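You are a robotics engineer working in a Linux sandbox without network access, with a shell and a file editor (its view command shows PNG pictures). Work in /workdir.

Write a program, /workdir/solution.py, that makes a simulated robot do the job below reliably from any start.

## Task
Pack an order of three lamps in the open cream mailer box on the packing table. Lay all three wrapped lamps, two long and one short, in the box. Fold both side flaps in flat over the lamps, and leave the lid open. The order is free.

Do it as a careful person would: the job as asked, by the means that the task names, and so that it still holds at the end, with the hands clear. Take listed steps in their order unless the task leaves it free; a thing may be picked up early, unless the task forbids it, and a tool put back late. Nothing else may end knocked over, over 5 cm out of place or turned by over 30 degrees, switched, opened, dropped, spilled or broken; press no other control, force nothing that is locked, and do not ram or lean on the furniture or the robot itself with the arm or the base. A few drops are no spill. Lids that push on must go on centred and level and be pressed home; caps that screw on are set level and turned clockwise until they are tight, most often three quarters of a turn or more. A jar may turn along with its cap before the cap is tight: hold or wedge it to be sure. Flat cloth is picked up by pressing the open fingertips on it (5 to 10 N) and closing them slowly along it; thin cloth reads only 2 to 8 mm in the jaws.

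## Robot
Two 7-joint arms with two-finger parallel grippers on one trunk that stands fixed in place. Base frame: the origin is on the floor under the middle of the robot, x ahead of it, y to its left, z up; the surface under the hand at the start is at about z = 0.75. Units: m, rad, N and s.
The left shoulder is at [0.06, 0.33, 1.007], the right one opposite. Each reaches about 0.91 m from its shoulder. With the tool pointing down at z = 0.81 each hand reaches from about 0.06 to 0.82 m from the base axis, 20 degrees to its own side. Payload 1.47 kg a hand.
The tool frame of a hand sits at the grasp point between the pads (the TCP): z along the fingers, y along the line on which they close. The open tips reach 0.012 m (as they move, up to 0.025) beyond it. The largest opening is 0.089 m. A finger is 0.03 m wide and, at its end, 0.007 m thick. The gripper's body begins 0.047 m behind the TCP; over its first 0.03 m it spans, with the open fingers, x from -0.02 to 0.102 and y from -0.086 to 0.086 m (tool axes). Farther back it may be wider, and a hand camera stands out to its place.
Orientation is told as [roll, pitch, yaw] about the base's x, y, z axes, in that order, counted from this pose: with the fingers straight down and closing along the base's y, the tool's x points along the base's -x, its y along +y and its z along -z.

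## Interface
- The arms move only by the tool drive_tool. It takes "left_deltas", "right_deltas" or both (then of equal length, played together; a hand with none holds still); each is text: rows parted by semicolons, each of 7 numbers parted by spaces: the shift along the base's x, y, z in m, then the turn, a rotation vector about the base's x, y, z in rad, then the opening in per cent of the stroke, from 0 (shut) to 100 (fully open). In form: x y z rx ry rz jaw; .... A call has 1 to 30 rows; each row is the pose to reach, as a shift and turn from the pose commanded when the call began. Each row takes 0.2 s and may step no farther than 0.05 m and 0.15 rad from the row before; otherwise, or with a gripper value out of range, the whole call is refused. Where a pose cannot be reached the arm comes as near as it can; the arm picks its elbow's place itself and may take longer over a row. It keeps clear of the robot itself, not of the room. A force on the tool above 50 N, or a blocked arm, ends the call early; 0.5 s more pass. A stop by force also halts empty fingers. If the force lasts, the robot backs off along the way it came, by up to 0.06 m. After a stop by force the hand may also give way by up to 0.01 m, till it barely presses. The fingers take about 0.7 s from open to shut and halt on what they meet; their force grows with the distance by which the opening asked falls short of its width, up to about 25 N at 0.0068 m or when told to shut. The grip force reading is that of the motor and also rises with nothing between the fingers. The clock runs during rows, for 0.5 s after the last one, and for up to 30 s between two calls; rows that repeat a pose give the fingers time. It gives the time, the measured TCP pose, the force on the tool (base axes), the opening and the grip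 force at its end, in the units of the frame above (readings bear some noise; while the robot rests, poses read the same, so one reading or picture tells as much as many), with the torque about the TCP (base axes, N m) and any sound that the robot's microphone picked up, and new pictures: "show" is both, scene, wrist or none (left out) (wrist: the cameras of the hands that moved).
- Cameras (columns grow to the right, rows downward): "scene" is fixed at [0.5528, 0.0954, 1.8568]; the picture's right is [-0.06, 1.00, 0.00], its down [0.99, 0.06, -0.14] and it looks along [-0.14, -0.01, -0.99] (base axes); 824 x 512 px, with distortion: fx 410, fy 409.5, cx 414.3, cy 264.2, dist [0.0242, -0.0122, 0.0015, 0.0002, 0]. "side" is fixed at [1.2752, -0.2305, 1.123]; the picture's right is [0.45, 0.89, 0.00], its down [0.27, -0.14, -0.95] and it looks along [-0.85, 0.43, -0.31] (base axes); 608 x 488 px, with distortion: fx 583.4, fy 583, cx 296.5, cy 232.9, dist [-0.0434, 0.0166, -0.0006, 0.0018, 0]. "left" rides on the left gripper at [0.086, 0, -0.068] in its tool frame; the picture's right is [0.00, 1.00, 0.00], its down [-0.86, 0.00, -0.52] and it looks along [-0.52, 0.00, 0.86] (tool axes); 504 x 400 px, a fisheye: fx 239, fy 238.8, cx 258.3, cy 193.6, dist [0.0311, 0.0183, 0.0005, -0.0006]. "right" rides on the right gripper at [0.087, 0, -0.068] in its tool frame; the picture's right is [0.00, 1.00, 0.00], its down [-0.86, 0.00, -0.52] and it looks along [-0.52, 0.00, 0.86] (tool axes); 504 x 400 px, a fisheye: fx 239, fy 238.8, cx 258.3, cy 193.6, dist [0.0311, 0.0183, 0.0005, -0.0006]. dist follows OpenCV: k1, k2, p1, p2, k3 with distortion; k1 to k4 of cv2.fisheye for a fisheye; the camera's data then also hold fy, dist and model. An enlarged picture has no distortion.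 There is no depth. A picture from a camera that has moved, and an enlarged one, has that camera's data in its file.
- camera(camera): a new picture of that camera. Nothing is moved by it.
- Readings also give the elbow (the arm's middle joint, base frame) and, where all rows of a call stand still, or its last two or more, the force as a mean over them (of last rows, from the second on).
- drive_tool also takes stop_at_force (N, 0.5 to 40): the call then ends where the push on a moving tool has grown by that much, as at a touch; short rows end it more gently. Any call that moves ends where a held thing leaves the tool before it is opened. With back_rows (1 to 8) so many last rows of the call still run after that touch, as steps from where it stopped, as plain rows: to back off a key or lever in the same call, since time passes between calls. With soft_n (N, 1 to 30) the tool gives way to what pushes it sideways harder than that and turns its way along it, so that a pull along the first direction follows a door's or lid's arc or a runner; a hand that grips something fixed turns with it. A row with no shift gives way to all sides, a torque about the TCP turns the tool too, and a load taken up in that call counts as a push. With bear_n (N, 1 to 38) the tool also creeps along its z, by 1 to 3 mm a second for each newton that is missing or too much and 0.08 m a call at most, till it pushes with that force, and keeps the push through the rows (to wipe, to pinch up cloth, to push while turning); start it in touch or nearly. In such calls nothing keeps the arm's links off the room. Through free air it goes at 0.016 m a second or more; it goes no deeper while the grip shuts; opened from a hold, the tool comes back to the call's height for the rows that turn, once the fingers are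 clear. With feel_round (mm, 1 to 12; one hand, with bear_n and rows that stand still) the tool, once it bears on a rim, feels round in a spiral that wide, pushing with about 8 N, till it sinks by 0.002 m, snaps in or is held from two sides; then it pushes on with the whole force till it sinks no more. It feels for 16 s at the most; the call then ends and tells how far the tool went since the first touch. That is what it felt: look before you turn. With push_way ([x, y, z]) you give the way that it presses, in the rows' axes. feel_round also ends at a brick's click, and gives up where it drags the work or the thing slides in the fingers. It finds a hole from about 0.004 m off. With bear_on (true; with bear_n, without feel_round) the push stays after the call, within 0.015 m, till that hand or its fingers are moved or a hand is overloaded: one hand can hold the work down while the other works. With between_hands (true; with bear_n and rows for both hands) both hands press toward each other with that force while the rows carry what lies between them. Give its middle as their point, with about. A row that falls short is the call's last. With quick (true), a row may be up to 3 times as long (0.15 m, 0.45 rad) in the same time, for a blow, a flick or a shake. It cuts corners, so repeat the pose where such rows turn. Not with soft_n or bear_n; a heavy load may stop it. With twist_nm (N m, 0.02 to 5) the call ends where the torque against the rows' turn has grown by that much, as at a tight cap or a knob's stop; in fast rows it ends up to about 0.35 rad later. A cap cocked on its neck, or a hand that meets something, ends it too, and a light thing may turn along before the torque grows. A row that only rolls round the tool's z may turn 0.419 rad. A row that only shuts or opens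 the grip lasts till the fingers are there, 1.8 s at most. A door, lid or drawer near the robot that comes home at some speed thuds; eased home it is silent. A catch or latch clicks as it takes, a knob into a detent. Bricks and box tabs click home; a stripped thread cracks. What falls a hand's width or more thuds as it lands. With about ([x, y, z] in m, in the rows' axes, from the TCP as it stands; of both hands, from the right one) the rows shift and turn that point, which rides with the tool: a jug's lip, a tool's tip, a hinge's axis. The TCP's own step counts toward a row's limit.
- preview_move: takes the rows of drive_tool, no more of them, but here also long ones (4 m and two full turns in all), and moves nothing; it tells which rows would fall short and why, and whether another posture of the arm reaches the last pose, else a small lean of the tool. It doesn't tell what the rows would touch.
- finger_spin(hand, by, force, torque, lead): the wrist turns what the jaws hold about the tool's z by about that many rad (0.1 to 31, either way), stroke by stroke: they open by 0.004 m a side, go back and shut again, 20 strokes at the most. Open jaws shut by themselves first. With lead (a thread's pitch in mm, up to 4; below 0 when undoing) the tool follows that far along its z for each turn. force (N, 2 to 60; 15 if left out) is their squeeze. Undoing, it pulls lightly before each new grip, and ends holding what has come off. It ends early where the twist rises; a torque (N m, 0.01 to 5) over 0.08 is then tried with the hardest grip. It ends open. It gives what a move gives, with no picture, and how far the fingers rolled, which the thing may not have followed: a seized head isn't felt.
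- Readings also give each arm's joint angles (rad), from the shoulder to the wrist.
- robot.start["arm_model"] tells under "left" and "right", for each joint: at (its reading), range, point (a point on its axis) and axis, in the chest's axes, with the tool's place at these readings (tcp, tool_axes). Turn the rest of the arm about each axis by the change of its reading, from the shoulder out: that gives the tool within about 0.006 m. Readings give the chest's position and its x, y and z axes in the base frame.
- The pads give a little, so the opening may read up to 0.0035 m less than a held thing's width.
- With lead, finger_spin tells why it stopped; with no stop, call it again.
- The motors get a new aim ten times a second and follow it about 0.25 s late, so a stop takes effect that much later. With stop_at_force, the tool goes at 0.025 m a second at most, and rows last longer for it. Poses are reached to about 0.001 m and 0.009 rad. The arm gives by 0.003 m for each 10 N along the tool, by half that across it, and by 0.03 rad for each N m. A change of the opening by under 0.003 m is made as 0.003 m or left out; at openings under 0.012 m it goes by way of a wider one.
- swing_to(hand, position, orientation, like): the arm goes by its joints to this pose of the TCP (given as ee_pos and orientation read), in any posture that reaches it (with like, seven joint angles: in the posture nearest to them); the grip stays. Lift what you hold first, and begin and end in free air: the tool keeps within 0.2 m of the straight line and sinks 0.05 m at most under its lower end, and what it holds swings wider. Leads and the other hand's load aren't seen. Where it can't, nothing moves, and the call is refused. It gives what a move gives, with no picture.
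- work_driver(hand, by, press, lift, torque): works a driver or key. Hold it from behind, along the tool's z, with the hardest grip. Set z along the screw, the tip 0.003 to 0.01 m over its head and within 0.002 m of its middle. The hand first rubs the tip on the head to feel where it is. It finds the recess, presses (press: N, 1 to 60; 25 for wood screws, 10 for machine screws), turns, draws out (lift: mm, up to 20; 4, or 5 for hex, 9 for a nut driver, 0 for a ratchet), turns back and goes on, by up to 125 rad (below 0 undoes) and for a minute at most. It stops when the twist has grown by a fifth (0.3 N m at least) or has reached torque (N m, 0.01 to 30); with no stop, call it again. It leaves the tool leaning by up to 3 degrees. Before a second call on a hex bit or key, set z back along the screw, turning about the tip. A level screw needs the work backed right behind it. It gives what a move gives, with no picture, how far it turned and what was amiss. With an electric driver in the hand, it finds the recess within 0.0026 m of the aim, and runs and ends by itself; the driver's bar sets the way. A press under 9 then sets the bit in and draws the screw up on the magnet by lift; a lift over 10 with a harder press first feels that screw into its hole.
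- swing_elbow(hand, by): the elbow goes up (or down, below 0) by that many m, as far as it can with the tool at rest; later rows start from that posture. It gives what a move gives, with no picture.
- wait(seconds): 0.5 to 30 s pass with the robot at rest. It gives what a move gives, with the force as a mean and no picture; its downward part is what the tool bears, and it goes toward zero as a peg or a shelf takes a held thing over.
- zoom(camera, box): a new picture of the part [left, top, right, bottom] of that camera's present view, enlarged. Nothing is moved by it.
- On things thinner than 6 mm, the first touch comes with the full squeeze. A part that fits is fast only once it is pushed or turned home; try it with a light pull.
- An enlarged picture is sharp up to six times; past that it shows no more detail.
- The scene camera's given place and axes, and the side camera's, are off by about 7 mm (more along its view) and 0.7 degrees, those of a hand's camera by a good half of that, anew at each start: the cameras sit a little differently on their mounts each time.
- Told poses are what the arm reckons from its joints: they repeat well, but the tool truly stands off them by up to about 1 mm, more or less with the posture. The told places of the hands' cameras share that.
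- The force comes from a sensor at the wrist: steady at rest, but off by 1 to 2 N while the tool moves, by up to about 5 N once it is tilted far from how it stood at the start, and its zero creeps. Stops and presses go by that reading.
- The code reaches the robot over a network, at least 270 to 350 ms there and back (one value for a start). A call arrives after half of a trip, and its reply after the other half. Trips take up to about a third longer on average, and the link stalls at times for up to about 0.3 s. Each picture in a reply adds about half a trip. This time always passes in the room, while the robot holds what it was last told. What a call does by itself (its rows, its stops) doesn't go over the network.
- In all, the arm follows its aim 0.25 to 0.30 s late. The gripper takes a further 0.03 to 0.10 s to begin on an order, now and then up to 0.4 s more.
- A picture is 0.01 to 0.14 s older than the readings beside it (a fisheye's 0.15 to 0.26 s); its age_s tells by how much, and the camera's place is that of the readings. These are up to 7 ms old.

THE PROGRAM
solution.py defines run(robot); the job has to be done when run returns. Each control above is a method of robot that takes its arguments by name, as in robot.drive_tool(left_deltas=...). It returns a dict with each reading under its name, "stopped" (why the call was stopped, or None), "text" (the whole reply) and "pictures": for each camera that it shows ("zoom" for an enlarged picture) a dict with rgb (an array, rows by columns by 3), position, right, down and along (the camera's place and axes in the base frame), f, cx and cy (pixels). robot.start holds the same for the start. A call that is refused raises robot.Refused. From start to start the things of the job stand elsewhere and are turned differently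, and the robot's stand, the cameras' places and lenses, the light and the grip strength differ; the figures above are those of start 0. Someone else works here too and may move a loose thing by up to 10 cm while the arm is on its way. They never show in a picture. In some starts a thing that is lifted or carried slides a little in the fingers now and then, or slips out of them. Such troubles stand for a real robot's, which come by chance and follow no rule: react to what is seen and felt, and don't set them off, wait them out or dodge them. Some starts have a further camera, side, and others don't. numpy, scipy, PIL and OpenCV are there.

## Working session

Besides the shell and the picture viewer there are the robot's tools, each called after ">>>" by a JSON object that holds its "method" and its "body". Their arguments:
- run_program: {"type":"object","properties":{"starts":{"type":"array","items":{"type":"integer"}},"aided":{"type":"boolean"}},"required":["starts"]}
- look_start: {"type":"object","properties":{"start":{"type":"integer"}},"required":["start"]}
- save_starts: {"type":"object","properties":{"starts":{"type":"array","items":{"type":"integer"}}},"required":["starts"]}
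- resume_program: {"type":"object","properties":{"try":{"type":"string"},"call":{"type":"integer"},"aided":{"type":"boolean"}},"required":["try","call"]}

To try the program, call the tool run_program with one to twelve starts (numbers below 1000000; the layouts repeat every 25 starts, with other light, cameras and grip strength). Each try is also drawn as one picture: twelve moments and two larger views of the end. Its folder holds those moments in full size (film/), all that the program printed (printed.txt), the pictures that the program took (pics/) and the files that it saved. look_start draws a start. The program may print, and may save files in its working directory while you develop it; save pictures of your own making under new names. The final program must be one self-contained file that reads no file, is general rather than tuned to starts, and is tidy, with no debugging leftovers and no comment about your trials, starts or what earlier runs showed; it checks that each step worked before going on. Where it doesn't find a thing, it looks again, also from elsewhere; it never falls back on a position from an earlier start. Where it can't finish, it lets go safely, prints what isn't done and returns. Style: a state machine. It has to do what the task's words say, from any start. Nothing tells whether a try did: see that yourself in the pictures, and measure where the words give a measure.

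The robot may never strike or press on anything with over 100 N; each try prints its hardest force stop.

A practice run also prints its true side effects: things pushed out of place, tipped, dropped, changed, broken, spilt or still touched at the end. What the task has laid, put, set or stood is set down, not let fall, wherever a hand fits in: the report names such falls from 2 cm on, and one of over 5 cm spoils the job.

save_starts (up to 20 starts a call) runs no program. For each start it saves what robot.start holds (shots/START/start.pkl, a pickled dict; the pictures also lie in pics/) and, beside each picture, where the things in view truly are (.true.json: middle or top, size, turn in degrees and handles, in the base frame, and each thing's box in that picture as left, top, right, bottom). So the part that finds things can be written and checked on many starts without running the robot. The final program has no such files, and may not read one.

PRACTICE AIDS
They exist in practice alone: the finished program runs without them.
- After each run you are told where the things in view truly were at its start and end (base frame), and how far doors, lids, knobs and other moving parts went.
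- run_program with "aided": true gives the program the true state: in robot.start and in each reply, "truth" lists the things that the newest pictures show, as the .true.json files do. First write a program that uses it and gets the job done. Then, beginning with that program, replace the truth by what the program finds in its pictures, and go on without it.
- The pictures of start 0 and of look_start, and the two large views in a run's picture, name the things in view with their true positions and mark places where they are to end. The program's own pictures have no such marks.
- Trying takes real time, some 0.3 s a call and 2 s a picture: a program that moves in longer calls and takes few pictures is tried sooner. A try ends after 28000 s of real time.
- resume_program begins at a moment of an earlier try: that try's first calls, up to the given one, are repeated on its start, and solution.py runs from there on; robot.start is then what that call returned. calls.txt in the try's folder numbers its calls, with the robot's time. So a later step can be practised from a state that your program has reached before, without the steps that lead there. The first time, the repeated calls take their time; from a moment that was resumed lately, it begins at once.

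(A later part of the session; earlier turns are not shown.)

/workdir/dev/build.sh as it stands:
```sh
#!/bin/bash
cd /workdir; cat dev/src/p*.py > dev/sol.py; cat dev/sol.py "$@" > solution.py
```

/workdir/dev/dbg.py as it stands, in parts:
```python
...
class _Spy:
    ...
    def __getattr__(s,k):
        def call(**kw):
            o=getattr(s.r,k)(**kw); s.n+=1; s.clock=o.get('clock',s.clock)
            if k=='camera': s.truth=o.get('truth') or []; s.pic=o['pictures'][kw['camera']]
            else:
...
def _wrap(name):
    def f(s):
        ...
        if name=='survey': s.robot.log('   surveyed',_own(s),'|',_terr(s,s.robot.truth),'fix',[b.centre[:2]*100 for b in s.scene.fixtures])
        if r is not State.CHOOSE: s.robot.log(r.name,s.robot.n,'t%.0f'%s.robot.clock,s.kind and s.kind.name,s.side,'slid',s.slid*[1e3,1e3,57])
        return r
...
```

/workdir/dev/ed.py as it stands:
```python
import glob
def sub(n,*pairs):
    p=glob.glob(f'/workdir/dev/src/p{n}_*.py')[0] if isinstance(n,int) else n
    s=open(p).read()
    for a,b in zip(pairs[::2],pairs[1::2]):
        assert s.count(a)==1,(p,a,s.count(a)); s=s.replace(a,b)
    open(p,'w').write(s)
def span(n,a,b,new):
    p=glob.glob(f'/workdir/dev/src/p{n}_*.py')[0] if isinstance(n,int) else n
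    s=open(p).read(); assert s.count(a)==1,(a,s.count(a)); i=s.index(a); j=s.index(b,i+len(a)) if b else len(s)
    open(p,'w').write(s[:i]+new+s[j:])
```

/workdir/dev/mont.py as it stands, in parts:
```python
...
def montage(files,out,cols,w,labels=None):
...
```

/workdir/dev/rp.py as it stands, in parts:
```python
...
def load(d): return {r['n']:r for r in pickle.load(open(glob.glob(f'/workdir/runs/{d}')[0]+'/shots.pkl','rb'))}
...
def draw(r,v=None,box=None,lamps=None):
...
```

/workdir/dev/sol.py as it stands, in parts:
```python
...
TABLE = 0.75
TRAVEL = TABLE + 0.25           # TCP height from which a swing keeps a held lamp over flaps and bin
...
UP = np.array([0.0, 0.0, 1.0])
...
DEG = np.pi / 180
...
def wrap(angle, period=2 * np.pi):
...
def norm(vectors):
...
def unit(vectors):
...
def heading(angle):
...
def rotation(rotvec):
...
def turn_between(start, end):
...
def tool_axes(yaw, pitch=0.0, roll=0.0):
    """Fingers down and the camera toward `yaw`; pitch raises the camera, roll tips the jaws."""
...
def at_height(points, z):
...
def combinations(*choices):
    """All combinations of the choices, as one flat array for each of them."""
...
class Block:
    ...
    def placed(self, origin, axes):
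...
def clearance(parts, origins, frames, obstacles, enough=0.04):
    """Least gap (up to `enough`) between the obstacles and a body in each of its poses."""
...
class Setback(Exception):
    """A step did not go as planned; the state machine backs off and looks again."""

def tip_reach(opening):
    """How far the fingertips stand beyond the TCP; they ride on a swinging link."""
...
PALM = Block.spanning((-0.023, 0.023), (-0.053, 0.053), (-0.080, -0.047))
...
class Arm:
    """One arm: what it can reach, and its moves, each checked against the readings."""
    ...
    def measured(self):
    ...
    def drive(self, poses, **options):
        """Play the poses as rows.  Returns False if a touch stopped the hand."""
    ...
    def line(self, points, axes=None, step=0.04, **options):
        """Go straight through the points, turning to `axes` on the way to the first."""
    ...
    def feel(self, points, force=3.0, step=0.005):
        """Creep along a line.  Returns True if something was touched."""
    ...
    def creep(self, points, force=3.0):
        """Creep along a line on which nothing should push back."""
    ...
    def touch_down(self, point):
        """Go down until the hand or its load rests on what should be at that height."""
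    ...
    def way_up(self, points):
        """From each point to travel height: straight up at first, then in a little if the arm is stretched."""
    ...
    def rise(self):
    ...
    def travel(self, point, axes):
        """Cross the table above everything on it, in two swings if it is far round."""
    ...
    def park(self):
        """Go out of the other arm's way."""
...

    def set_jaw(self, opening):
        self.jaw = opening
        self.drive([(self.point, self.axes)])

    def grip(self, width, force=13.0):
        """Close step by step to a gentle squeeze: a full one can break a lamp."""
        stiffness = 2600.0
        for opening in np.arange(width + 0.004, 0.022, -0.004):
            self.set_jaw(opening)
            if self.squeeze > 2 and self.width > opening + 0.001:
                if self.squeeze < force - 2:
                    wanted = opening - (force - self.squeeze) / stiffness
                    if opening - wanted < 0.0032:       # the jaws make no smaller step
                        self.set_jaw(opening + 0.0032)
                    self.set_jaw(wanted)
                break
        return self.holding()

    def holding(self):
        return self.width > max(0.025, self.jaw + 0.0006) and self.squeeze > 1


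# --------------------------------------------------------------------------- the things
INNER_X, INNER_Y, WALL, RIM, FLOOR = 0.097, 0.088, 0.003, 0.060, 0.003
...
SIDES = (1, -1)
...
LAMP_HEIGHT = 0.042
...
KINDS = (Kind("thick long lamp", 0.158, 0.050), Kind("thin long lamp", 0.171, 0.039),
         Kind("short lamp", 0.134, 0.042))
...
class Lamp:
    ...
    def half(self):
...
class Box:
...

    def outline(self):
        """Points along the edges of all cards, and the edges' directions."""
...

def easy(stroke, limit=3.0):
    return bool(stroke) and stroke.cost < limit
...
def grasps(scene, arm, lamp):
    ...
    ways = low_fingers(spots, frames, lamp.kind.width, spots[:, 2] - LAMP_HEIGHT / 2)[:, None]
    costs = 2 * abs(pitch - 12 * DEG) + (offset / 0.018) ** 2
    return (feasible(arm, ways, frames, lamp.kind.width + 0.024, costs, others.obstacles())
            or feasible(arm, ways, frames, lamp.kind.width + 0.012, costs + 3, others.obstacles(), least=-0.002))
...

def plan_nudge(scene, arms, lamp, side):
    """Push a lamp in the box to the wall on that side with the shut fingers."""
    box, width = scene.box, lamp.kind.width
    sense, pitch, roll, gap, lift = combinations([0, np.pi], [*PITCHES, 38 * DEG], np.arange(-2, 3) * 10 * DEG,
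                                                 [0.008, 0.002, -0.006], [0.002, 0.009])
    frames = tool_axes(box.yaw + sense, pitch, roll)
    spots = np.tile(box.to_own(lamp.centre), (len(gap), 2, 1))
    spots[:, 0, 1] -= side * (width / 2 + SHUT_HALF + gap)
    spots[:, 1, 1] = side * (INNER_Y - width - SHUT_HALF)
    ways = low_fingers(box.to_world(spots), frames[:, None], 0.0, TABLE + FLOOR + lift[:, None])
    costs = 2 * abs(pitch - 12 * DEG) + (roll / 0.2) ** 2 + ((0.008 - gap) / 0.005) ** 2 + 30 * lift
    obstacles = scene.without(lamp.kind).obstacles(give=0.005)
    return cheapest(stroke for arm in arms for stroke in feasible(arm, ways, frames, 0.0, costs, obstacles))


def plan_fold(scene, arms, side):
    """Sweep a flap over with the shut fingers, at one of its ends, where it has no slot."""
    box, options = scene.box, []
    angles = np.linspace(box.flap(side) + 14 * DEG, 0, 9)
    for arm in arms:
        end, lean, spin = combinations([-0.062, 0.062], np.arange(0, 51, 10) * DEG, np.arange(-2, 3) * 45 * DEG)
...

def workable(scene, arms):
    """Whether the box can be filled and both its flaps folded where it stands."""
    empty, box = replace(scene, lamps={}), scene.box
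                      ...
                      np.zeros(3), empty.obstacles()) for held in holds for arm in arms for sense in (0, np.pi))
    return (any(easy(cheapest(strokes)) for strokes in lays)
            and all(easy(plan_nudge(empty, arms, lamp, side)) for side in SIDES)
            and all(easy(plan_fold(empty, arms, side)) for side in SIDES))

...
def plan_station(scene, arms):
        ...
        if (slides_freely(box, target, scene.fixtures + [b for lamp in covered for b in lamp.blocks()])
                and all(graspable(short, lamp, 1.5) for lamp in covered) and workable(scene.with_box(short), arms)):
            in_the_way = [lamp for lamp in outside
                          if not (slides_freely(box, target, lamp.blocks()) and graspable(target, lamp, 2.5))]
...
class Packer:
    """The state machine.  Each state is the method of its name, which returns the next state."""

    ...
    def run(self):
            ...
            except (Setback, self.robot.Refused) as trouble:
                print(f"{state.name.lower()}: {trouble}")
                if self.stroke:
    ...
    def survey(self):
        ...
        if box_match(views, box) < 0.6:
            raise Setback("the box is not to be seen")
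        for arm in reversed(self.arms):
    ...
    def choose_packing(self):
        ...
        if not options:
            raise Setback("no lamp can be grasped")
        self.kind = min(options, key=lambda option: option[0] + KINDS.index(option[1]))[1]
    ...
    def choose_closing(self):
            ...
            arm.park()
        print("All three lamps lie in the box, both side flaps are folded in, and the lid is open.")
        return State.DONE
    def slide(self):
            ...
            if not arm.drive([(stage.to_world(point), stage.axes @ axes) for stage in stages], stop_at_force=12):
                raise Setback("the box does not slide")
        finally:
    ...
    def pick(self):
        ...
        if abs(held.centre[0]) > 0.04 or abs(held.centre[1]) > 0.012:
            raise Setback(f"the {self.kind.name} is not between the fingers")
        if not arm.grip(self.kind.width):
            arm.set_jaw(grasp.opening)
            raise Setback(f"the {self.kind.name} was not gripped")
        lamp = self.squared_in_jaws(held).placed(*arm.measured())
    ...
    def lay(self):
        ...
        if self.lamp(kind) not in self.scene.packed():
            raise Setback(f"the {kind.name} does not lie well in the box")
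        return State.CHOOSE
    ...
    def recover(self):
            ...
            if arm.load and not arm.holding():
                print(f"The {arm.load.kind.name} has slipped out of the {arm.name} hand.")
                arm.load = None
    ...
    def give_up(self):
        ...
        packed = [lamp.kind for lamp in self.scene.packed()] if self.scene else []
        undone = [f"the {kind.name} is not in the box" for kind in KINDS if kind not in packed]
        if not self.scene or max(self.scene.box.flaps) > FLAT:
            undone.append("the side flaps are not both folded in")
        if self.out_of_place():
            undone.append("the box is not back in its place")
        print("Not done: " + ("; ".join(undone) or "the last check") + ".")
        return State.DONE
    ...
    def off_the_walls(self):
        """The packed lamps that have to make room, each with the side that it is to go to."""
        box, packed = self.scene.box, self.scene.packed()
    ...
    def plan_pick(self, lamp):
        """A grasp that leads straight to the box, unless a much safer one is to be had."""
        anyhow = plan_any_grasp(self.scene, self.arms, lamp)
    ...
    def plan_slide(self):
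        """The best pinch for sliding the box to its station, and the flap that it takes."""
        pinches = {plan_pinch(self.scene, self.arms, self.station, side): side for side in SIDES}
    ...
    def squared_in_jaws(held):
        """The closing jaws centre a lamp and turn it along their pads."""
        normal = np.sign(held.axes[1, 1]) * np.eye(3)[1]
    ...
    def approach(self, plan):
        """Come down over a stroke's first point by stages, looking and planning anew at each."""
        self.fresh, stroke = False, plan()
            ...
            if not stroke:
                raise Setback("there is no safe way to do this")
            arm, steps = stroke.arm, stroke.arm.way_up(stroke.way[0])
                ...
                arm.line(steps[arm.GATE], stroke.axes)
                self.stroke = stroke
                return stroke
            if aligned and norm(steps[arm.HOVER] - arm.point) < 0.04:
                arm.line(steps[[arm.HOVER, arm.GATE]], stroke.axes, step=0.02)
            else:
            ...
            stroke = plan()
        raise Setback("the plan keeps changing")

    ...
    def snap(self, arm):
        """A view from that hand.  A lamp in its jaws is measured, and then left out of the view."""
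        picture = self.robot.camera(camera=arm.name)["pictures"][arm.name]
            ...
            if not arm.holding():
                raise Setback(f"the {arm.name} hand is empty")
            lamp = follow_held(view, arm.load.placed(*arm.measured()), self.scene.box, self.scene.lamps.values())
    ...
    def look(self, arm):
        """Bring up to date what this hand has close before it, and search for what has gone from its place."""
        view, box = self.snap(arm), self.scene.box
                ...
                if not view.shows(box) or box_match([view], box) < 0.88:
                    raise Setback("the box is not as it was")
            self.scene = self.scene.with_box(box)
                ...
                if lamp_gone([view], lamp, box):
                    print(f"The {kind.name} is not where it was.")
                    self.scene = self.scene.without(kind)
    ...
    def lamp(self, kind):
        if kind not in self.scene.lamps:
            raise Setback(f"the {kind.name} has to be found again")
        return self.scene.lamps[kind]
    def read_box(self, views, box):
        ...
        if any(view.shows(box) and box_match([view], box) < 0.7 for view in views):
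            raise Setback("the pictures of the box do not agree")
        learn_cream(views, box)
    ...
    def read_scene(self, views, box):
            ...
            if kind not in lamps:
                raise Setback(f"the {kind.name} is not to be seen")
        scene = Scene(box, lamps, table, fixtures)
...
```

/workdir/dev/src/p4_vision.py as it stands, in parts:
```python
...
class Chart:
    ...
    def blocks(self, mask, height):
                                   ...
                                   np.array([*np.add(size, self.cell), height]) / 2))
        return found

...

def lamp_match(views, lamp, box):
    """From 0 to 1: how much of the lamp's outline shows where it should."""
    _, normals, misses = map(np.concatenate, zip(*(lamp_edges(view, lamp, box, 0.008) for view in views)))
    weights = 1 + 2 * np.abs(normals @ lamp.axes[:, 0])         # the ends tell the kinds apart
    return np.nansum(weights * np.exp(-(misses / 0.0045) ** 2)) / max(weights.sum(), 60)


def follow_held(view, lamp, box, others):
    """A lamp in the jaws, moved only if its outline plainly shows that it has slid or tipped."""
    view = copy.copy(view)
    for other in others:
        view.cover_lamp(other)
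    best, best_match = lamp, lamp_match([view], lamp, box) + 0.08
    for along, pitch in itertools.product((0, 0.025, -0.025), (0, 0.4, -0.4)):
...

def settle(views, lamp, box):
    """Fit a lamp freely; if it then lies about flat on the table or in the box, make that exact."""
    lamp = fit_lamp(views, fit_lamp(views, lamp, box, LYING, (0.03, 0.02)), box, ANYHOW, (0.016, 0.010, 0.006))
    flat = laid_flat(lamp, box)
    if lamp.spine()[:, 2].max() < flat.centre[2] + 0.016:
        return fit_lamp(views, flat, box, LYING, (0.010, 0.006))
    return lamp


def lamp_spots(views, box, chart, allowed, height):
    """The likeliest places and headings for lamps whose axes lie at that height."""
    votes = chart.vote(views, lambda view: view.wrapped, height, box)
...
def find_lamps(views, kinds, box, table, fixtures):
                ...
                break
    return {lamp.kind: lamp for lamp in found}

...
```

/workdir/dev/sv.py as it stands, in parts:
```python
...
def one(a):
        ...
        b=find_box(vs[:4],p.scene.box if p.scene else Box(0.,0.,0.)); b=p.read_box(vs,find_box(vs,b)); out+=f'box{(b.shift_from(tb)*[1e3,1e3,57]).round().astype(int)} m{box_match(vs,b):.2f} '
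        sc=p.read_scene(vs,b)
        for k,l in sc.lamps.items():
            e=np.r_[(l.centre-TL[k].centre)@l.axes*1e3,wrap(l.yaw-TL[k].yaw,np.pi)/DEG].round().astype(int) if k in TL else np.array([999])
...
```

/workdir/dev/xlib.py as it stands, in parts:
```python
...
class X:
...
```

View /workdir/dev/m.png

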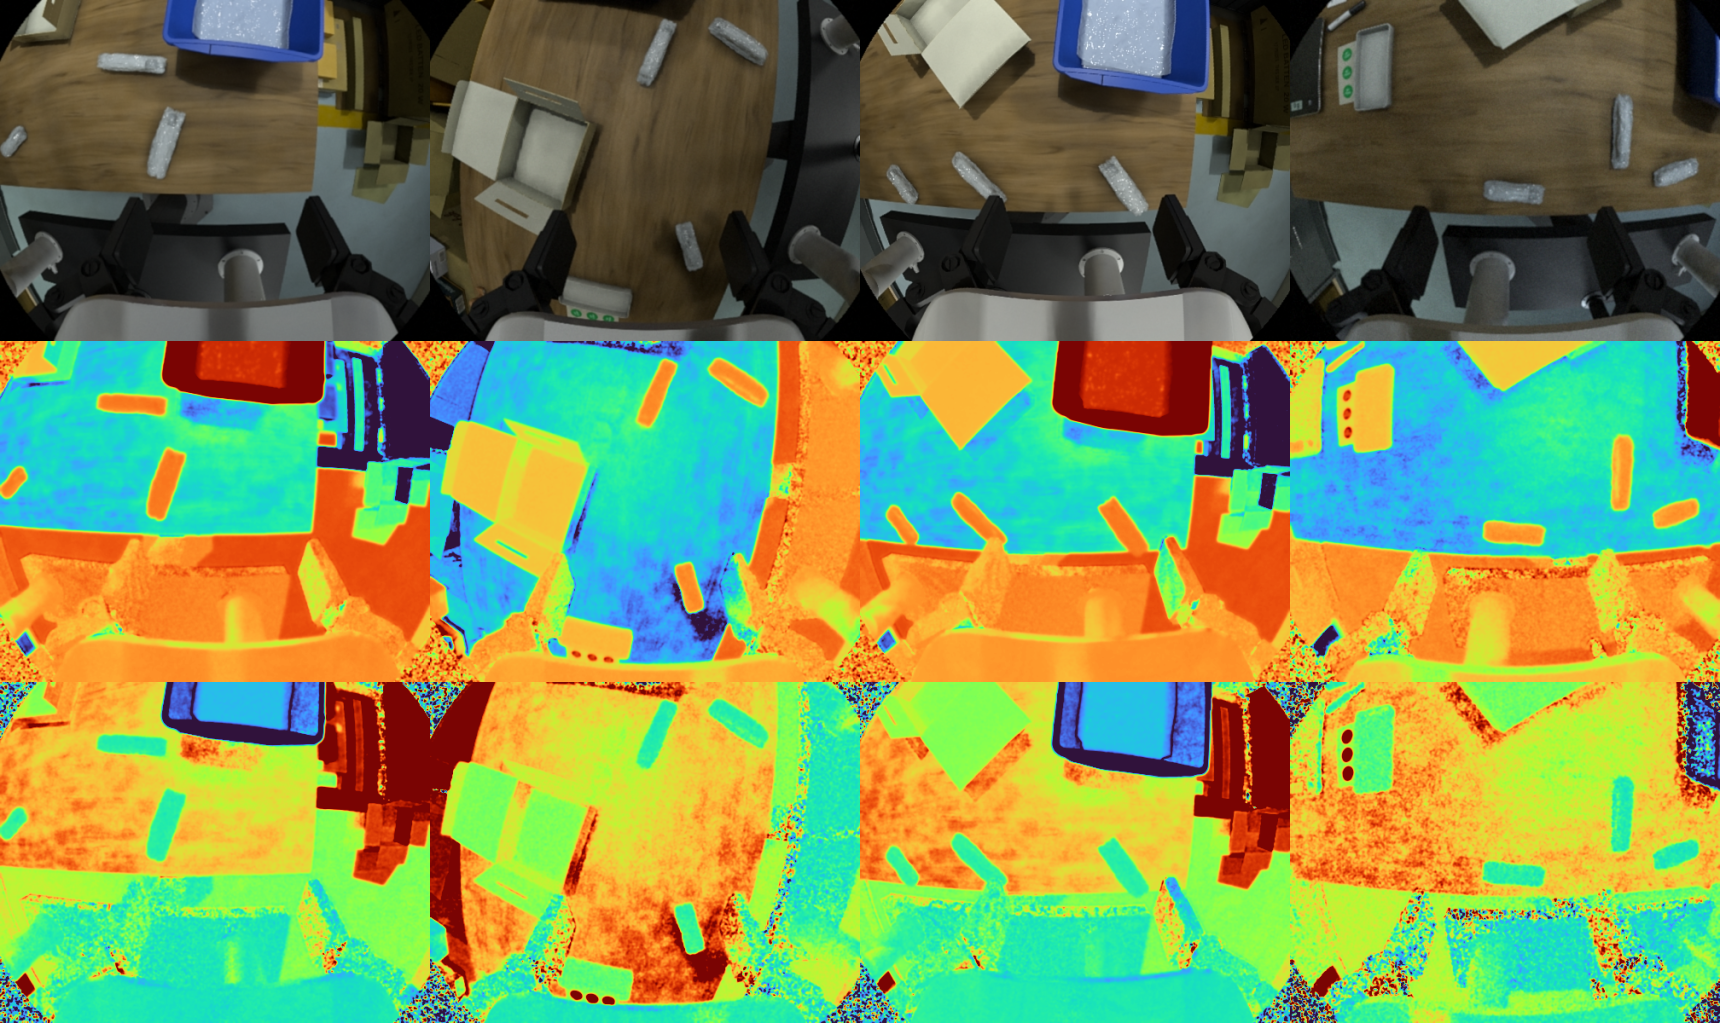

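```bash
cd /workdir && python - <<'E'
import sys; sys.path.insert(0,'dev')
from ed import *
sub(2,'''def tip_reach(''','''class Rethink(Setback):
    """A closer look has ruled the plan out before anything was touched."""


def tip_reach(''')
span(2,'    def set_jaw(','    def holding(','''    def set_jaw(self, opening):
        self.jaw = opening
        try:
            self.drive([(self.point, self.axes)])
        except Setback:         # a lamp that rolls between the closing pads can end the call early
            self.drive([(self.point, self.axes)])

    def grip(self, width, force=13.0):
        """Close step by step to a gentle squeeze: a full one can break a lamp."""
        stiffness = 2600.0
        self.set_jaw(width + 0.004)
        for _ in range(8):
            step = (force - self.squeeze) / stiffness if self.holding() else 0.004
            if step < 0.001 or self.jaw < 0.024:
                break
            wanted = self.jaw - step
            if step < 0.0032:       # the jaws make no smaller step
                self.set_jaw(self.jaw + 0.0032)
            self.set_jaw(wanted)
        return self.holding()

''')
span(4,'def lamp_match(','def follow_held','''def lamp_match(views, lamp, box):
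    """Up to 1: how much of the lamp's outline shows where it should."""
    score = total = 0
    for view in views:
        points, normals, misses = lamp_edges(view, lamp, box, 0.008)
        endwise = np.abs(normals @ lamp.axes[:, 0])             # the ends tell the kinds apart
        beyond = np.prod(view.sample(view.wrapped, (points + 0.01 * normals)[None]), axis=0)[0]
        score += np.nansum((1 + 2 * endwise) * np.exp(-(misses / 0.0045) ** 2)) - 3 * beyond @ endwise ** 4
        total += np.sum(1 + 2 * endwise)
    return score / max(total, 60)


''')
span(4,'def settle(','def lamp_spots','''def settle(views, lamp, box):
    """Fit a lamp as lying flat on the table or in the box, unless it shows to rest higher up on the box."""
    lamp = fit_lamp(views, lamp, box, LYING, (0.03, 0.02))
    free = fit_lamp(views, lamp, box, ANYHOW, (0.016, 0.010, 0.006))
    raised = free.spine()[:, 2].max() > laid_flat(free, box).centre[2] + 0.016
    if raised and box.hides(free.centre - UP, free.spine(9)).any():
        return free
    return fit_lamp(views, laid_flat(lamp if raised else free, box), box, LYING, (0.016, 0.010, 0.006))


''')
sub(5,'''    costs = 2 * abs(pitch - 12 * DEG) + (offset / 0.018) ** 2
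''','''    costs = 2 * abs(pitch - 12 * DEG) + (offset / 0.018) ** 2 + max(0.0, 4 - lifted.min() / 0.005)
''','''def workable(scene, arms):''','''def workable(scene, arms, limit):''',
'''any(easy(cheapest(strokes)) for''','''any(easy(cheapest(strokes), limit) for''',
'''easy(plan_nudge(empty, arms, lamp, side))''','''easy(plan_nudge(empty, arms, lamp, side), limit)''',
'''easy(plan_fold(empty, arms, side))''','''easy(plan_fold(empty, arms, side), limit)''',
'def easy(stroke, limit=3.0):','def easy(stroke, limit):',
'workable(scene, arms):\n        return box, []','workable(scene, arms, 4.0):\n        return box, []',
'''                and all(graspable(short, lamp, 1.5) for lamp in covered) and workable(scene.with_box(short), arms)):''',
'''                and all(graspable(short, lamp, 1.5) for lamp in covered)
                and workable(scene.with_box(short), arms, 2.7)):''')
span(5,'def plan_nudge(','def plan_fold','''def plan_nudge(scene, arms, lamp, side):
    """Push a lamp in the box to the wall on that side with the shut fingers, nearer the end that lags."""
    box, width = scene.box, lamp.kind.width
    skew = wrap(lamp.yaw - box.yaw, np.pi)
    lagging = -side * np.clip(0.15 * skew, -0.04, 0.04)
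    sense, pitch, roll, gap, lift, along = combinations(
        [0, np.pi], [*PITCHES, 38 * DEG], np.arange(-2, 3) * 10 * DEG, [0.008, 0.002, -0.006], [0.002, 0.009],
        [lagging] if abs(lagging) < 0.005 else [lagging, lagging / 2, 0])
    frames = tool_axes(box.yaw + sense, pitch, roll)
    spots = np.repeat((box.to_own(lamp.centre) + np.outer(along, heading(skew)))[:, None], 2, axis=1)
    spots[:, 0, 1] -= side * (width / 2 + SHUT_HALF + gap + 0.02 * abs(skew))
    spots[:, 1, 1] = side * (INNER_Y - width - SHUT_HALF)
    ways = low_fingers(box.to_world(spots), frames[:, None], 0.0, TABLE + FLOOR + lift[:, None])
    costs = (2 * abs(pitch - 12 * DEG) + (roll / 0.2) ** 2 + ((0.008 - gap) / 0.005) ** 2 + 30 * lift
             + ((along - lagging) / 0.02) ** 2)
    obstacles = scene.without(lamp.kind).obstacles(give=0.005)
    return cheapest(stroke for arm in arms for stroke in feasible(arm, ways, frames, 0.0, costs, obstacles))


''')
E
cat > dev/src/p6_job.py <<'E'
# --------------------------------------------------------------------------- the job

class State(Enum):
    START = auto()
    SURVEY = auto()         # look the whole table over
    CHOOSE = auto()         # decide on the next step from what is known
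    SLIDE = auto()          # bring the box within reach or off a lamp, or put it back
    PICK = auto()
    LAY = auto()            # the held lamp into the box
    STAGE = auto()          # the held lamp onto the table, for a better grasp
    NUDGE = auto()          # a lamp in the box to the wall, to make room
    FOLD = auto()
    RECOVER = auto()
    GIVE_UP = auto()
    DONE = auto()


class Packer:
    """The state machine.  Each state is the method of its name, which returns the next state."""

    MOST_STEPS, MOST_SETBACKS = 160, 14

    def __init__(self, robot):
        self.robot = robot
        self.arms = [Arm(robot, name) for name in ("left", "right")]
        self.cameras = {arm: Camera(robot.start["pictures"][arm.name]) for arm in self.arms}
        self.table = self.scene = None
        self.home = None                                # where the box would stand if the hands had not moved it
        self.kind = self.side = self.station = None     # what the chosen step is about
        self.stroke = None                              # the one that is under way
        self.laid = {}                                  # the lamps set down in the box, and their nudges since
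        self.trouble, self.setbacks = None, Counter()
        self.surveys = 0
        self.fresh = False                              # nothing was touched since the last survey
        self.box_touched = False                        # a hand has been at the box since it was last seen

    def run(self):
        state = State.START
        for _ in range(self.MOST_STEPS):
            self.stroke = None
            try:
                state = getattr(self, state.name.lower())()
            except (Setback, self.robot.Refused) as trouble:
                print(f"{state.name.lower()}: {trouble}")
                if self.stroke:
                    self.stroke.arm.failed.append(self.stroke)
                self.trouble = trouble
                self.setbacks[state] += 1
                state = State.RECOVER if sum(self.setbacks.values()) < self.MOST_SETBACKS else State.GIVE_UP
            if state is State.DONE:
                return
        self.give_up()

    # ---- states

    def start(self):
        for arm in sorted(self.arms, key=lambda arm: arm.side * arm.point[1]):
            arm.park()
        return State.SURVEY

    def survey(self):
        aside = (0, 25 * DEG, -25 * DEG)[self.surveys % 3]      # each survey looks from elsewhere
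        self.surveys += 1
        views = []
        for arm in self.arms:
            for point, axes in (([0.40, arm.side * 0.28, 1.10], tool_axes(aside, 18 * DEG)),
                                ([0.56, arm.side * 0.18, 1.10], tool_axes(aside - arm.side * 80 * DEG, 25 * DEG))):
                self.go(arm, np.array(point), axes)
                views.append(self.snap(arm))
        if not self.table:
            self.table = find_table(views)
            for view in views:
                view.keep_to(self.table)
        box = find_box(views, self.scene.box if self.scene else Box(0.0, 0.0, 0.0))
        if box_match(views, box) < 0.6:
            raise Setback("the box is not to be seen")
        for arm, spin in itertools.product(reversed(self.arms), (-80 * DEG, 80 * DEG)):
            pose = viewpoint(arm, box.to_world([0, 0.05, RIM]), arm.side * spin + aside, abs(aside))
            if pose:
                with suppress(self.robot.Refused):
                    self.go(arm, *pose)
                    views.append(self.snap(arm))
        box = self.read_box(views, find_box(views, box))
        self.see_box(box)
        self.scene = self.read_scene(views, box)
        self.fresh = True
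        for kind in self.missing():
            raise Setback(f"the {kind.name} is not to be seen")
        return State.CHOOSE

    def choose(self):
        arm = self.holder()
        if arm:
            regrasp = self.trouble and self.setbacks[State.LAY] > 1
            return State.STAGE if regrasp or not plan_lay(self.scene, arm, arm.load) else State.LAY
        if self.missing():
            return State.SURVEY
        self.trouble = self.station = None
        for lamp in self.scene.packed():        # one that has fallen in is taken up and laid properly
            if lamp.kind not in self.laid and easy(plan_direct(self.scene, self.arms, lamp), 12.0):
                self.kind = lamp.kind
                return State.PICK
        return self.choose_packing() if self.scene.loose() else self.choose_closing()

    def choose_packing(self):
        scene = self.scene
        self.station, in_the_way = plan_station(scene, self.arms)
        if self.station is not scene.box and not in_the_way:
            return State.SLIDE
        self.station = self.station if in_the_way else None
        amiss = [lamp for lamp in scene.loose() if scene.box.bears(lamp)]
        for lamp, side in self.off_the_walls():
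            if not amiss and self.laid.get(lamp.kind, 0) < 2 and plan_nudge(scene, self.arms, lamp, side):
                self.kind, self.side = lamp.kind, side
                return State.NUDGE
            amiss.append(lamp)
        for candidates in (amiss, in_the_way, scene.loose()):
            costs = {lamp.kind: stroke.cost + KINDS.index(lamp.kind)
                     for lamp in candidates if (stroke := self.plan_pick(lamp))}
            if costs:
                self.kind = min(costs, key=costs.get)
                return State.PICK
        raise Setback("no lamp can be grasped")

    def choose_closing(self):
        box = self.scene.box
        standing = [side for side in SIDES if box.flap(side) > FLAT]
        if self.out_of_place():
            self.station = self.home
            pinch, handle = self.plan_slide()
            if pinch:
                standing.remove(handle)
                if not standing:
                    return State.SLIDE
        if standing:
            self.side = min(standing, key=lambda side: box.flap_sheet(side).centre[0])
            return State.FOLD
        if not self.fresh:
            return State.SURVEY
        for arm in self.arms:
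            arm.park()
        return self.report()

    def slide(self):
        pinch = self.approach(lambda: self.plan_slide()[0])
        arm, box = pinch.arm, self.scene.box
        arm.creep(pinch.way)
        arm.set_jaw(0.0)
        point, axes = box.to_own(arm.point), box.axes.T @ arm.axes
        shift = self.station.shift_from(box)
        stages = [box.adjusted(share * shift) for share in np.linspace(0, 1, 25)]
        try:
            if not arm.drive([(stage.to_world(point), stage.axes @ axes) for stage in stages], stop_at_force=12):
                raise Setback("the box does not slide")
        finally:
            turned = arm.axes @ axes.T
            x, y, _ = arm.point - turned @ point
            self.scene = self.scene.with_box(replace(box, x=x, y=y, yaw=np.arctan2(turned[1, 0], turned[0, 0])))
            arm.set_jaw(pinch.opening)
            arm.line(arm.point + turned @ box.axes.T @ (pinch.way[0] - pinch.way[1]), step=0.015)
        self.withdraw(arm)
        return State.CHOOSE

    def pick(self):
        grasp = self.approach(lambda: self.plan_pick(self.lamp(self.kind)))
        arm = grasp.arm
        arm.creep(grasp.way)
        self.look(arm)
        held = self.lamp(self.kind).seen_from(arm.point, arm.axes)
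        if abs(held.centre[0]) > 0.04 or abs(held.centre[1]) > 0.012:
            raise Setback(f"the {self.kind.name} is not between the fingers")
        if not arm.grip(self.kind.width):
            raise Setback(f"the {self.kind.name} was not gripped")
        lamp = self.squared_in_jaws(held).placed(*arm.measured())
        arm.load = trace_lamp(self.snap(arm), lamp, self.scene.box).seen_from(*arm.measured())
        self.scene = self.scene.without(self.kind)
        self.laid.pop(self.kind, None)
        self.withdraw(arm)
        return State.STAGE if self.station else State.CHOOSE

    def lay(self):
        arm = self.holder()
        kind = arm.load.kind
        self.set_down(self.approach(lambda: plan_lay(self.scene, arm, arm.load)))
        self.laid[kind] = 0
        self.withdraw(arm)
        if self.lamp(kind) not in self.scene.packed():
            raise Setback(f"the {kind.name} does not lie well in the box")
        return State.CHOOSE

    def stage(self):
        arm = self.holder()
        self.set_down(self.approach(lambda: plan_stage(self.scene, self.arms, arm, self.station or self.scene.box)))
        self.withdraw(arm)
        return State.CHOOSE

    def nudge(self):
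        stroke = self.approach(lambda: plan_nudge(self.scene, self.arms, self.lamp(self.kind), self.side))
        arm, box, lamp = stroke.arm, self.scene.box, self.lamp(self.kind)
        arm.creep(stroke.way[0])
        arm.feel(stroke.way[1], force=5.0, step=0.004)
        arm.line(arm.point + 0.006 * unit(stroke.way[0] - stroke.way[1]))
        x, _, z = box.to_own(lamp.centre)
        at_wall = box.to_world([x, self.side * (INNER_Y - lamp.half[1]), z])
        self.scene = self.scene.with_lamp(Lamp(self.kind, at_wall, box.axes))
        self.laid[self.kind] = self.laid.get(self.kind, 0) + 1
        self.withdraw(arm)
        return State.CHOOSE

    def fold(self):
        stroke = self.approach(lambda: plan_fold(self.scene, self.arms, self.side))
        arm = stroke.arm
        arm.creep(stroke.way[0])
        arm.creep(stroke.way[1:-1], force=6.0)
        arm.touch_down(stroke.way[-1])
        self.scene = replace(self.scene, box=self.scene.box.with_flap(self.side, 0.0))
        self.withdraw(arm)
        return State.CHOOSE

    def recover(self):
        for arm in self.arms:
            if arm.load and not (arm.holding() or arm.grip(arm.jaw - 0.008)):
                print(f"The {arm.load.kind.name} has slipped out of the {arm.name} hand.")
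                arm.load = None
            if not arm.load and 0 < arm.jaw < KINDS[0].width:       # let go of a lamp that is only half gripped
                arm.set_jaw(max(arm.width, LAMP_HEIGHT) + LET_GO)
            arm.rise()
        self.station = None
        return State.CHOOSE if isinstance(self.trouble, Rethink) else State.SURVEY

    def give_up(self):
        for step in (self.recover, self.put_load_down, self.put_box_back, *(arm.park for arm in self.arms)):
            with suppress(Setback, self.robot.Refused):
                step()
        return self.report()

    def put_load_down(self):
        arm = self.holder()
        if arm:
            with suppress(Setback, self.robot.Refused):
                stroke = plan_stage(self.scene, [], arm, self.scene.box)
                if stroke:
                    self.go(arm, at_height(stroke.way[0], TRAVEL), stroke.axes)
            arm.feel(at_height(arm.point, TABLE + 0.02), step=0.003)
            arm.load = None
            arm.set_jaw(arm.width + 2 * LET_GO)

    def put_box_back(self):
        if self.scene and self.out_of_place():
            self.station = self.home
            self.slide()

    def report(self):
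        packed = [lamp.kind for lamp in self.scene.packed()] if self.scene else []
        undone = [f"the {kind.name} is not in the box" for kind in KINDS if kind not in packed]
        if not self.scene or max(self.scene.box.flaps) > FLAT:
            undone.append("the side flaps are not both folded in")
        if self.scene and self.out_of_place(0.04):
            undone.append("the box is not back in its place")
        if undone or not self.fresh:
            print("Not done: " + ("; ".join(undone) or "the last check") + ".")
        else:
            print("All three lamps lie in the box, both side flaps are folded in, and the lid is open.")
        return State.DONE

    # ---- decisions

    def holder(self):
        return next((arm for arm in self.arms if arm.load), None)

    def missing(self):
        known = [*self.scene.lamps, *(arm.load.kind for arm in self.arms if arm.load)]
        return [kind for kind in KINDS if kind not in known]

    def out_of_place(self, allowed=0.022):
        shift = self.scene.box.shift_from(self.home)
        return norm(shift[:2]) + 0.1 * abs(shift[2]) > allowed

    def off_the_walls(self):
        """The packed lamps that have to make room, each with the side that it is to go to."""
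        box, packed = self.scene.box, self.scene.packed()
        sides = (-1, 1)
        if len(packed) == 1:            # the nearer wall, or else the one away from the robot
            sides = (1 if box.to_own(packed[0].centre)[1] + 0.02 * box.axes[0, 1] > 0 else -1,)
        return [(lamp, side) for lamp, side in zip(packed, sides)
                if side * box.to_own(lamp.centre)[1] + lamp.half[1] < INNER_Y - 0.009]

    def plan_pick(self, lamp):
        """A grasp that leads straight to the box, unless a much safer one is to be had."""
        anyhow = plan_any_grasp(self.scene, self.arms, lamp)
        return cheapest([plan_direct(self.scene, self.arms, lamp), anyhow and replace(anyhow, cost=anyhow.cost + 7)])

    def plan_slide(self):
        """The best pinch for sliding the box to its station, and the flap that it takes."""
        pinches = {plan_pinch(self.scene, self.arms, self.station, side): side for side in SIDES}
        return cheapest(pinches), pinches[cheapest(pinches)]

    @staticmethod
    def squared_in_jaws(held):
        """The closing jaws centre a lamp and turn it along their pads."""
        normal = np.sign(held.axes[1, 1]) * np.eye(3)[1]
        return Lamp(held.kind, held.centre * [1, 0, 1], rotation(np.cross(held.axes[:, 1], normal)) @ held.axes)

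    # ---- moves

    def go(self, arm, point, axes):
        for other in self.arms:
            if other is not arm:
                other.park()
        arm.travel(point, axes)

    def approach(self, plan):
        """Come down over a stroke's first point by stages, looking and planning anew at each."""
        self.fresh, stroke = False, plan()
        if not stroke:
            raise Setback("there is no safe way to do this")
        for _ in range(7):
            arm, steps = stroke.arm, stroke.arm.way_up(stroke.way[0])
            if not arm.load:
                arm.jaw = stroke.opening
            aligned = norm(turn_between(arm.axes, stroke.axes)) < 13 * DEG
            if aligned and norm(steps[arm.GATE] - arm.point) < 0.02:
                arm.line(steps[arm.GATE], stroke.axes)
                self.stroke = stroke
                return stroke
            if aligned and norm(steps[arm.HOVER] - arm.point) < 0.04:
                arm.line(steps[[arm.HOVER, arm.GATE]], stroke.axes, step=0.02)
            else:
                self.go(arm, steps[arm.HOVER], stroke.axes)
            self.look(arm)
            stroke = plan()
            if not stroke:
                raise Rethink("from close by, there is no safe way to do this")
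        raise Setback("the plan keeps changing")

    def set_down(self, stroke):
        arm = stroke.arm
        arm.touch_down(stroke.way[0])
        lamp, arm.load = arm.load.placed(arm.point, arm.axes), None
        arm.set_jaw(max(stroke.opening, arm.width + LET_GO))
        self.scene = self.scene.with_lamp(laid_flat(lamp, self.scene.box))

    def withdraw(self, arm):
        arm.rise()
        self.look(arm)

    # ---- looking

    def snap(self, arm):
        """A view from that hand.  A lamp in its jaws is measured, and then left out of the view."""
        picture = self.robot.camera(camera=arm.name)["pictures"][arm.name]
        view = View(self.cameras[arm], picture, arm.measured(), arm.width)
        if self.table:
            view.keep_to(self.table)
        if arm.load:
            if not arm.holding():
                raise Setback(f"the {arm.name} hand is empty")
            lamp = follow_held(view, arm.load.placed(*arm.measured()), self.scene.box, self.scene.lamps.values())
            arm.load = lamp.seen_from(*arm.measured())
            view.cover_lamp(lamp)
        return view

    def look(self, arm):
        """Bring up to date what this hand has close before it, and search for what has gone from its place."""
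        view, box = self.snap(arm), self.scene.box
        if view.shows(box) and norm(view.eye - box.origin) < 0.45:
            box = fit_box([view], box, (24, 12, 6, 3), hinges=0.03)
            if box_match([view], box) < 0.8:
                box = find_box([view], self.scene.box)
                if not view.shows(box) or box_match([view], box) < 0.88:
                    raise Setback("the box is not as it was")
            self.see_box(box)
        for kind, lamp in self.scene.lamps.items():
            if in_good_view(view, lamp, box):
                lamp = fit_lamp([view], lamp, box)
                if lamp_gone([view], lamp, box):
                    print(f"The {kind.name} is not where it was.")
                    self.scene = self.scene.without(kind)
                else:
                    self.scene = self.scene.with_lamp(lamp)

    def see_box(self, box):
        """Take note of where the box is.  If someone else has moved it, that is its place now."""
        if not self.scene:
            self.scene, self.home = Scene(box, {}, self.table, []), box
        shift = box.shift_from(self.scene.box)
        if not self.box_touched and norm(shift[:2]) > 0.015:
            self.home = self.home.adjusted(shift)
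        self.scene, self.box_touched = self.scene.with_box(box), False

    def lamp(self, kind):
        if kind not in self.scene.lamps:
            raise Setback(f"the {kind.name} has to be found again")
        return self.scene.lamps[kind]

    def read_box(self, views, box):
        box = fit_box(views, read_flaps(views, box), hinges=0.1)
        if any(view.shows(box) and box_match([view], box) < 0.7 for view in views):
            raise Setback("the pictures of the box do not agree")
        if not self.scene:
            learn_cream(views, box)
        return fit_box(views, box, (12, 8, 5, 3, 3), hinges=0.03, calibrate=not self.scene)

    def read_scene(self, views, box):
        scene = Scene(box, {}, self.table, find_bin(views))
        if min(box.flaps) < 45 * DEG:       # under a folded flap, the packed lamps show only in part
            scene = replace(scene, lamps={lamp.kind: lamp for lamp in self.scene.packed()
                                          if not lamp_gone(views, fit_lamp(views, lamp, box), box)})
        known = [*scene.lamps, *(arm.load.kind for arm in self.arms if arm.load)]
        for lamp in find_lamps(views, [kind for kind in KINDS if kind not in known], box, scene.table, scene.fixtures):
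            scene = scene.with_lamp(lamp)
        clutter = find_clutter(views, box, scene.table, scene.obstacles() + box.sheets())
        return replace(scene, fixtures=scene.fixtures + clutter)


def run(robot):
    Packer(robot).run()
E
python - <<'E'
import sys; sys.path.insert(0,'/workdir/dev')
from ed import *
sub(6,'''                self.stroke = stroke
                return stroke
''','''                self.stroke = stroke
                self.box_touched |= clearance([PALM], stroke.way, stroke.axes, self.scene.box.sheets(), 1).min() < 0.08
                return stroke
''')
sub(4,'return {lamp.kind: lamp for lamp in found}','return found','box.hides(free.centre - UP, free.spine(9)).any()','box.bears(free)')
sub(3,'''    def outline(self):''','''    def bears(self, lamp):
        """Whether a part of the lamp lies in the box or on it."""
        return self.hides(lamp.centre - 10 * UP, lamp.spine(9)).any()

    def outline(self):''')
sub('/workdir/dev/dbg.py',"'slid',s.slid*[1e3,1e3,57]","'slid',s.scene and s.scene.box.shift_from(s.home)*[1e3,1e3,57]")
sub('/workdir/dev/sv.py',"        sc=p.read_scene(vs,b)\n","        p.box_touched=True; p.see_box(b); sc=p.read_scene(vs,b)\n")
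E
bash dev/build.sh dev/dbg.py; export OMP_NUM_THREADS=1 OPENBLAS_NUM_THREADS=1; python dev/sv.py  016_start13:1,2,3 016_start6:2,3,4,6,7 016_start1:2,3,4 016_start12:1,3,4,5 016_start4:2 016_start15:3,4,8,9 015_start9:2,3 2>&1 | cut -c1-200
```

```text
016_start13:1 T[ 29 -50] box[-1  5  0] m0.95 thick:0.75 thin :0.75 short:0.67 fix3  11s
016_start13:2 T[ 29 -50] box[-2  2  0] m0.96 thick:0.83 thin :0.85 short[456 376   0  60]:0.81 fix2  9s
016_start13:3 T[ 29 -50] box[-2 -1  0] m0.94 thick:0.88 thin :0.88 short:0.72 fix3  8s
016_start6:2 T[ 19 -53] box[ 1  0 -1] m0.95 thick:0.47 short:0.85 fix6  16s
016_start6:3 T[ 19 -54] box[ 1  1 -1] m0.96 thick:0.57 short:0.89 fix4  15s
016_start6:4 T[ 19 -54] box[ 1  0 -1] m0.96 thick:0.56 short:0.87 fix4  15s
016_start6:6 T[ 19 -54] box[ 1  1 -1] m0.95 thick:0.53 short:0.86 fix4  17s
016_start6:7 T[ 18 -54] box[ 2  0 -1] m0.92 fix4  15s
016_start1:2 T[ 24 -49] box[-2  0  0] m0.96 thick:0.85 thin :0.87 short:0.80 fix4  12s
016_start1:3 T[ 24 -49] box[-2 -1  0] m0.96 thick:0.85 thin :0.85 short:0.83 fix3  10s
016_start1:4 T[ 24 -49] box[-2  0  0] m0.96 thick:0.84 thin :0.85 short:0.80 fix4  12s
016_start12:1 T[ 24 -44] box[-1 -1  0] m0.96 thick:0.68 thin :0.77 short:0.73 fix3  9s
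016_start12:3 T[ 24 -44] box[-1  2  0] m0.93 thick:0.24 short:0.34 thin [-9  4  0 -1]:0.32 fix3  8s
016_start12:4 T[ 24 -44] box[0 0 0] m0.93 short:0.56 thin [-9  2  0 -1]:0.47 thick[-16  62   0  -5]:0.46 fix2  11s
016_start12:5 T[ 24 -44] box[-1  2  0] m0.93 short:0.30 thin [-9  4  0 -1]:0.35 thick[63 10 36 85]:0.61 fix2  9s
016_start4:2 T[ 24 -53] box[-1  0  0] m0.96 thin :0.43 thick:0.38 short[ 3  5  0 -1]:0.29 fix3  8s
016_start15:3 T[ 24 -49] box[1 1 0] m0.96 thick:0.57 short:0.63 fix3  16s
016_start15:4 T[ 24 -49] box[2 1 0] m0.96 thick:0.64 short:0.57 fix3  15s
016_start15:8 T[ 24 -49] box[2 1 0] m0.95 thick:0.80 thin [ 2  3  3 71]:0.87 short:0.82 fix2  13s
016_start15:9 T[ 24 -49] box[1 1 0] m0.90 thin [-19 -62   3  69]:0.33 short[33 63  0  2]:0.42 thick:0.63 fix3  9s
015_start9:2 T[ 24 -49] box[1 2 0] m0.95 thin :0.89 short:0.75 fix4  11s
015_start9:3 T[ 24 -49] box[1 2 0] m0.95 thin :0.85 short[159 690  -3  17]:0.79 fix3  9s
```

```bash
cd /workdir && python - <<'E'
import sys; sys.path.insert(0,'/workdir/dev')
from sv import *
ims=[];ims2=[]
for run,i in (('016_start13',2),('015_start9',3)):
    p,recs,vs=setup(run,i); tb,TL=truth(recs); b=p.read_box(vs,p.scene.box if p.scene else tb); p.box_touched=True; p.see_box(b); sc=p.read_scene(vs,b)
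    for k,l in sc.lamps.items():
        if norm(l.centre-TL[k].centre)>.05:
            c=[len(lamp_edges(v,l,b,.005)[0]) for v in vs]; print(l.centre*1e3,c)
            j=np.argmax(c); ims.append(draw(recs[j],vs[j],b,[l])); ims2.append(cv2.cvtColor(np.uint8(vs[j].wrapped*255*(.5+.5*vs[j].clear)),cv2.COLOR_GRAY2BGR))
for run,i,j in (('016_start12',3,7),('016_start15',9,7)):
    p,recs,vs=setup(run,i); print([v.camera.cream for v in vs[:4:2]],[r['cream'] for r in load(run).values() if r['state']=='pick'][0])
    ims.append(draw(recs[j],vs[j])); ims2.append(cv2.cvtColor(np.uint8(vs[j].wrapped*255*(.5+.5*vs[j].clear)),cv2.COLOR_GRAY2BGR))
montage(ims+ims2,'/workdir/dev/m.png',4,450)
E
```

```text
[910.4 696.9 771. ] [0, 58, 0, 0, 0]
[873.  695.2 771. ] [11, 0, 0, 0, 0, 72, 0, 0]
[np.float32(0.010223922), np.float32(-0.16233099)] 0.010223922
[np.float32(-0.06027131), np.float32(-0.036066297)] -0.03697543
```

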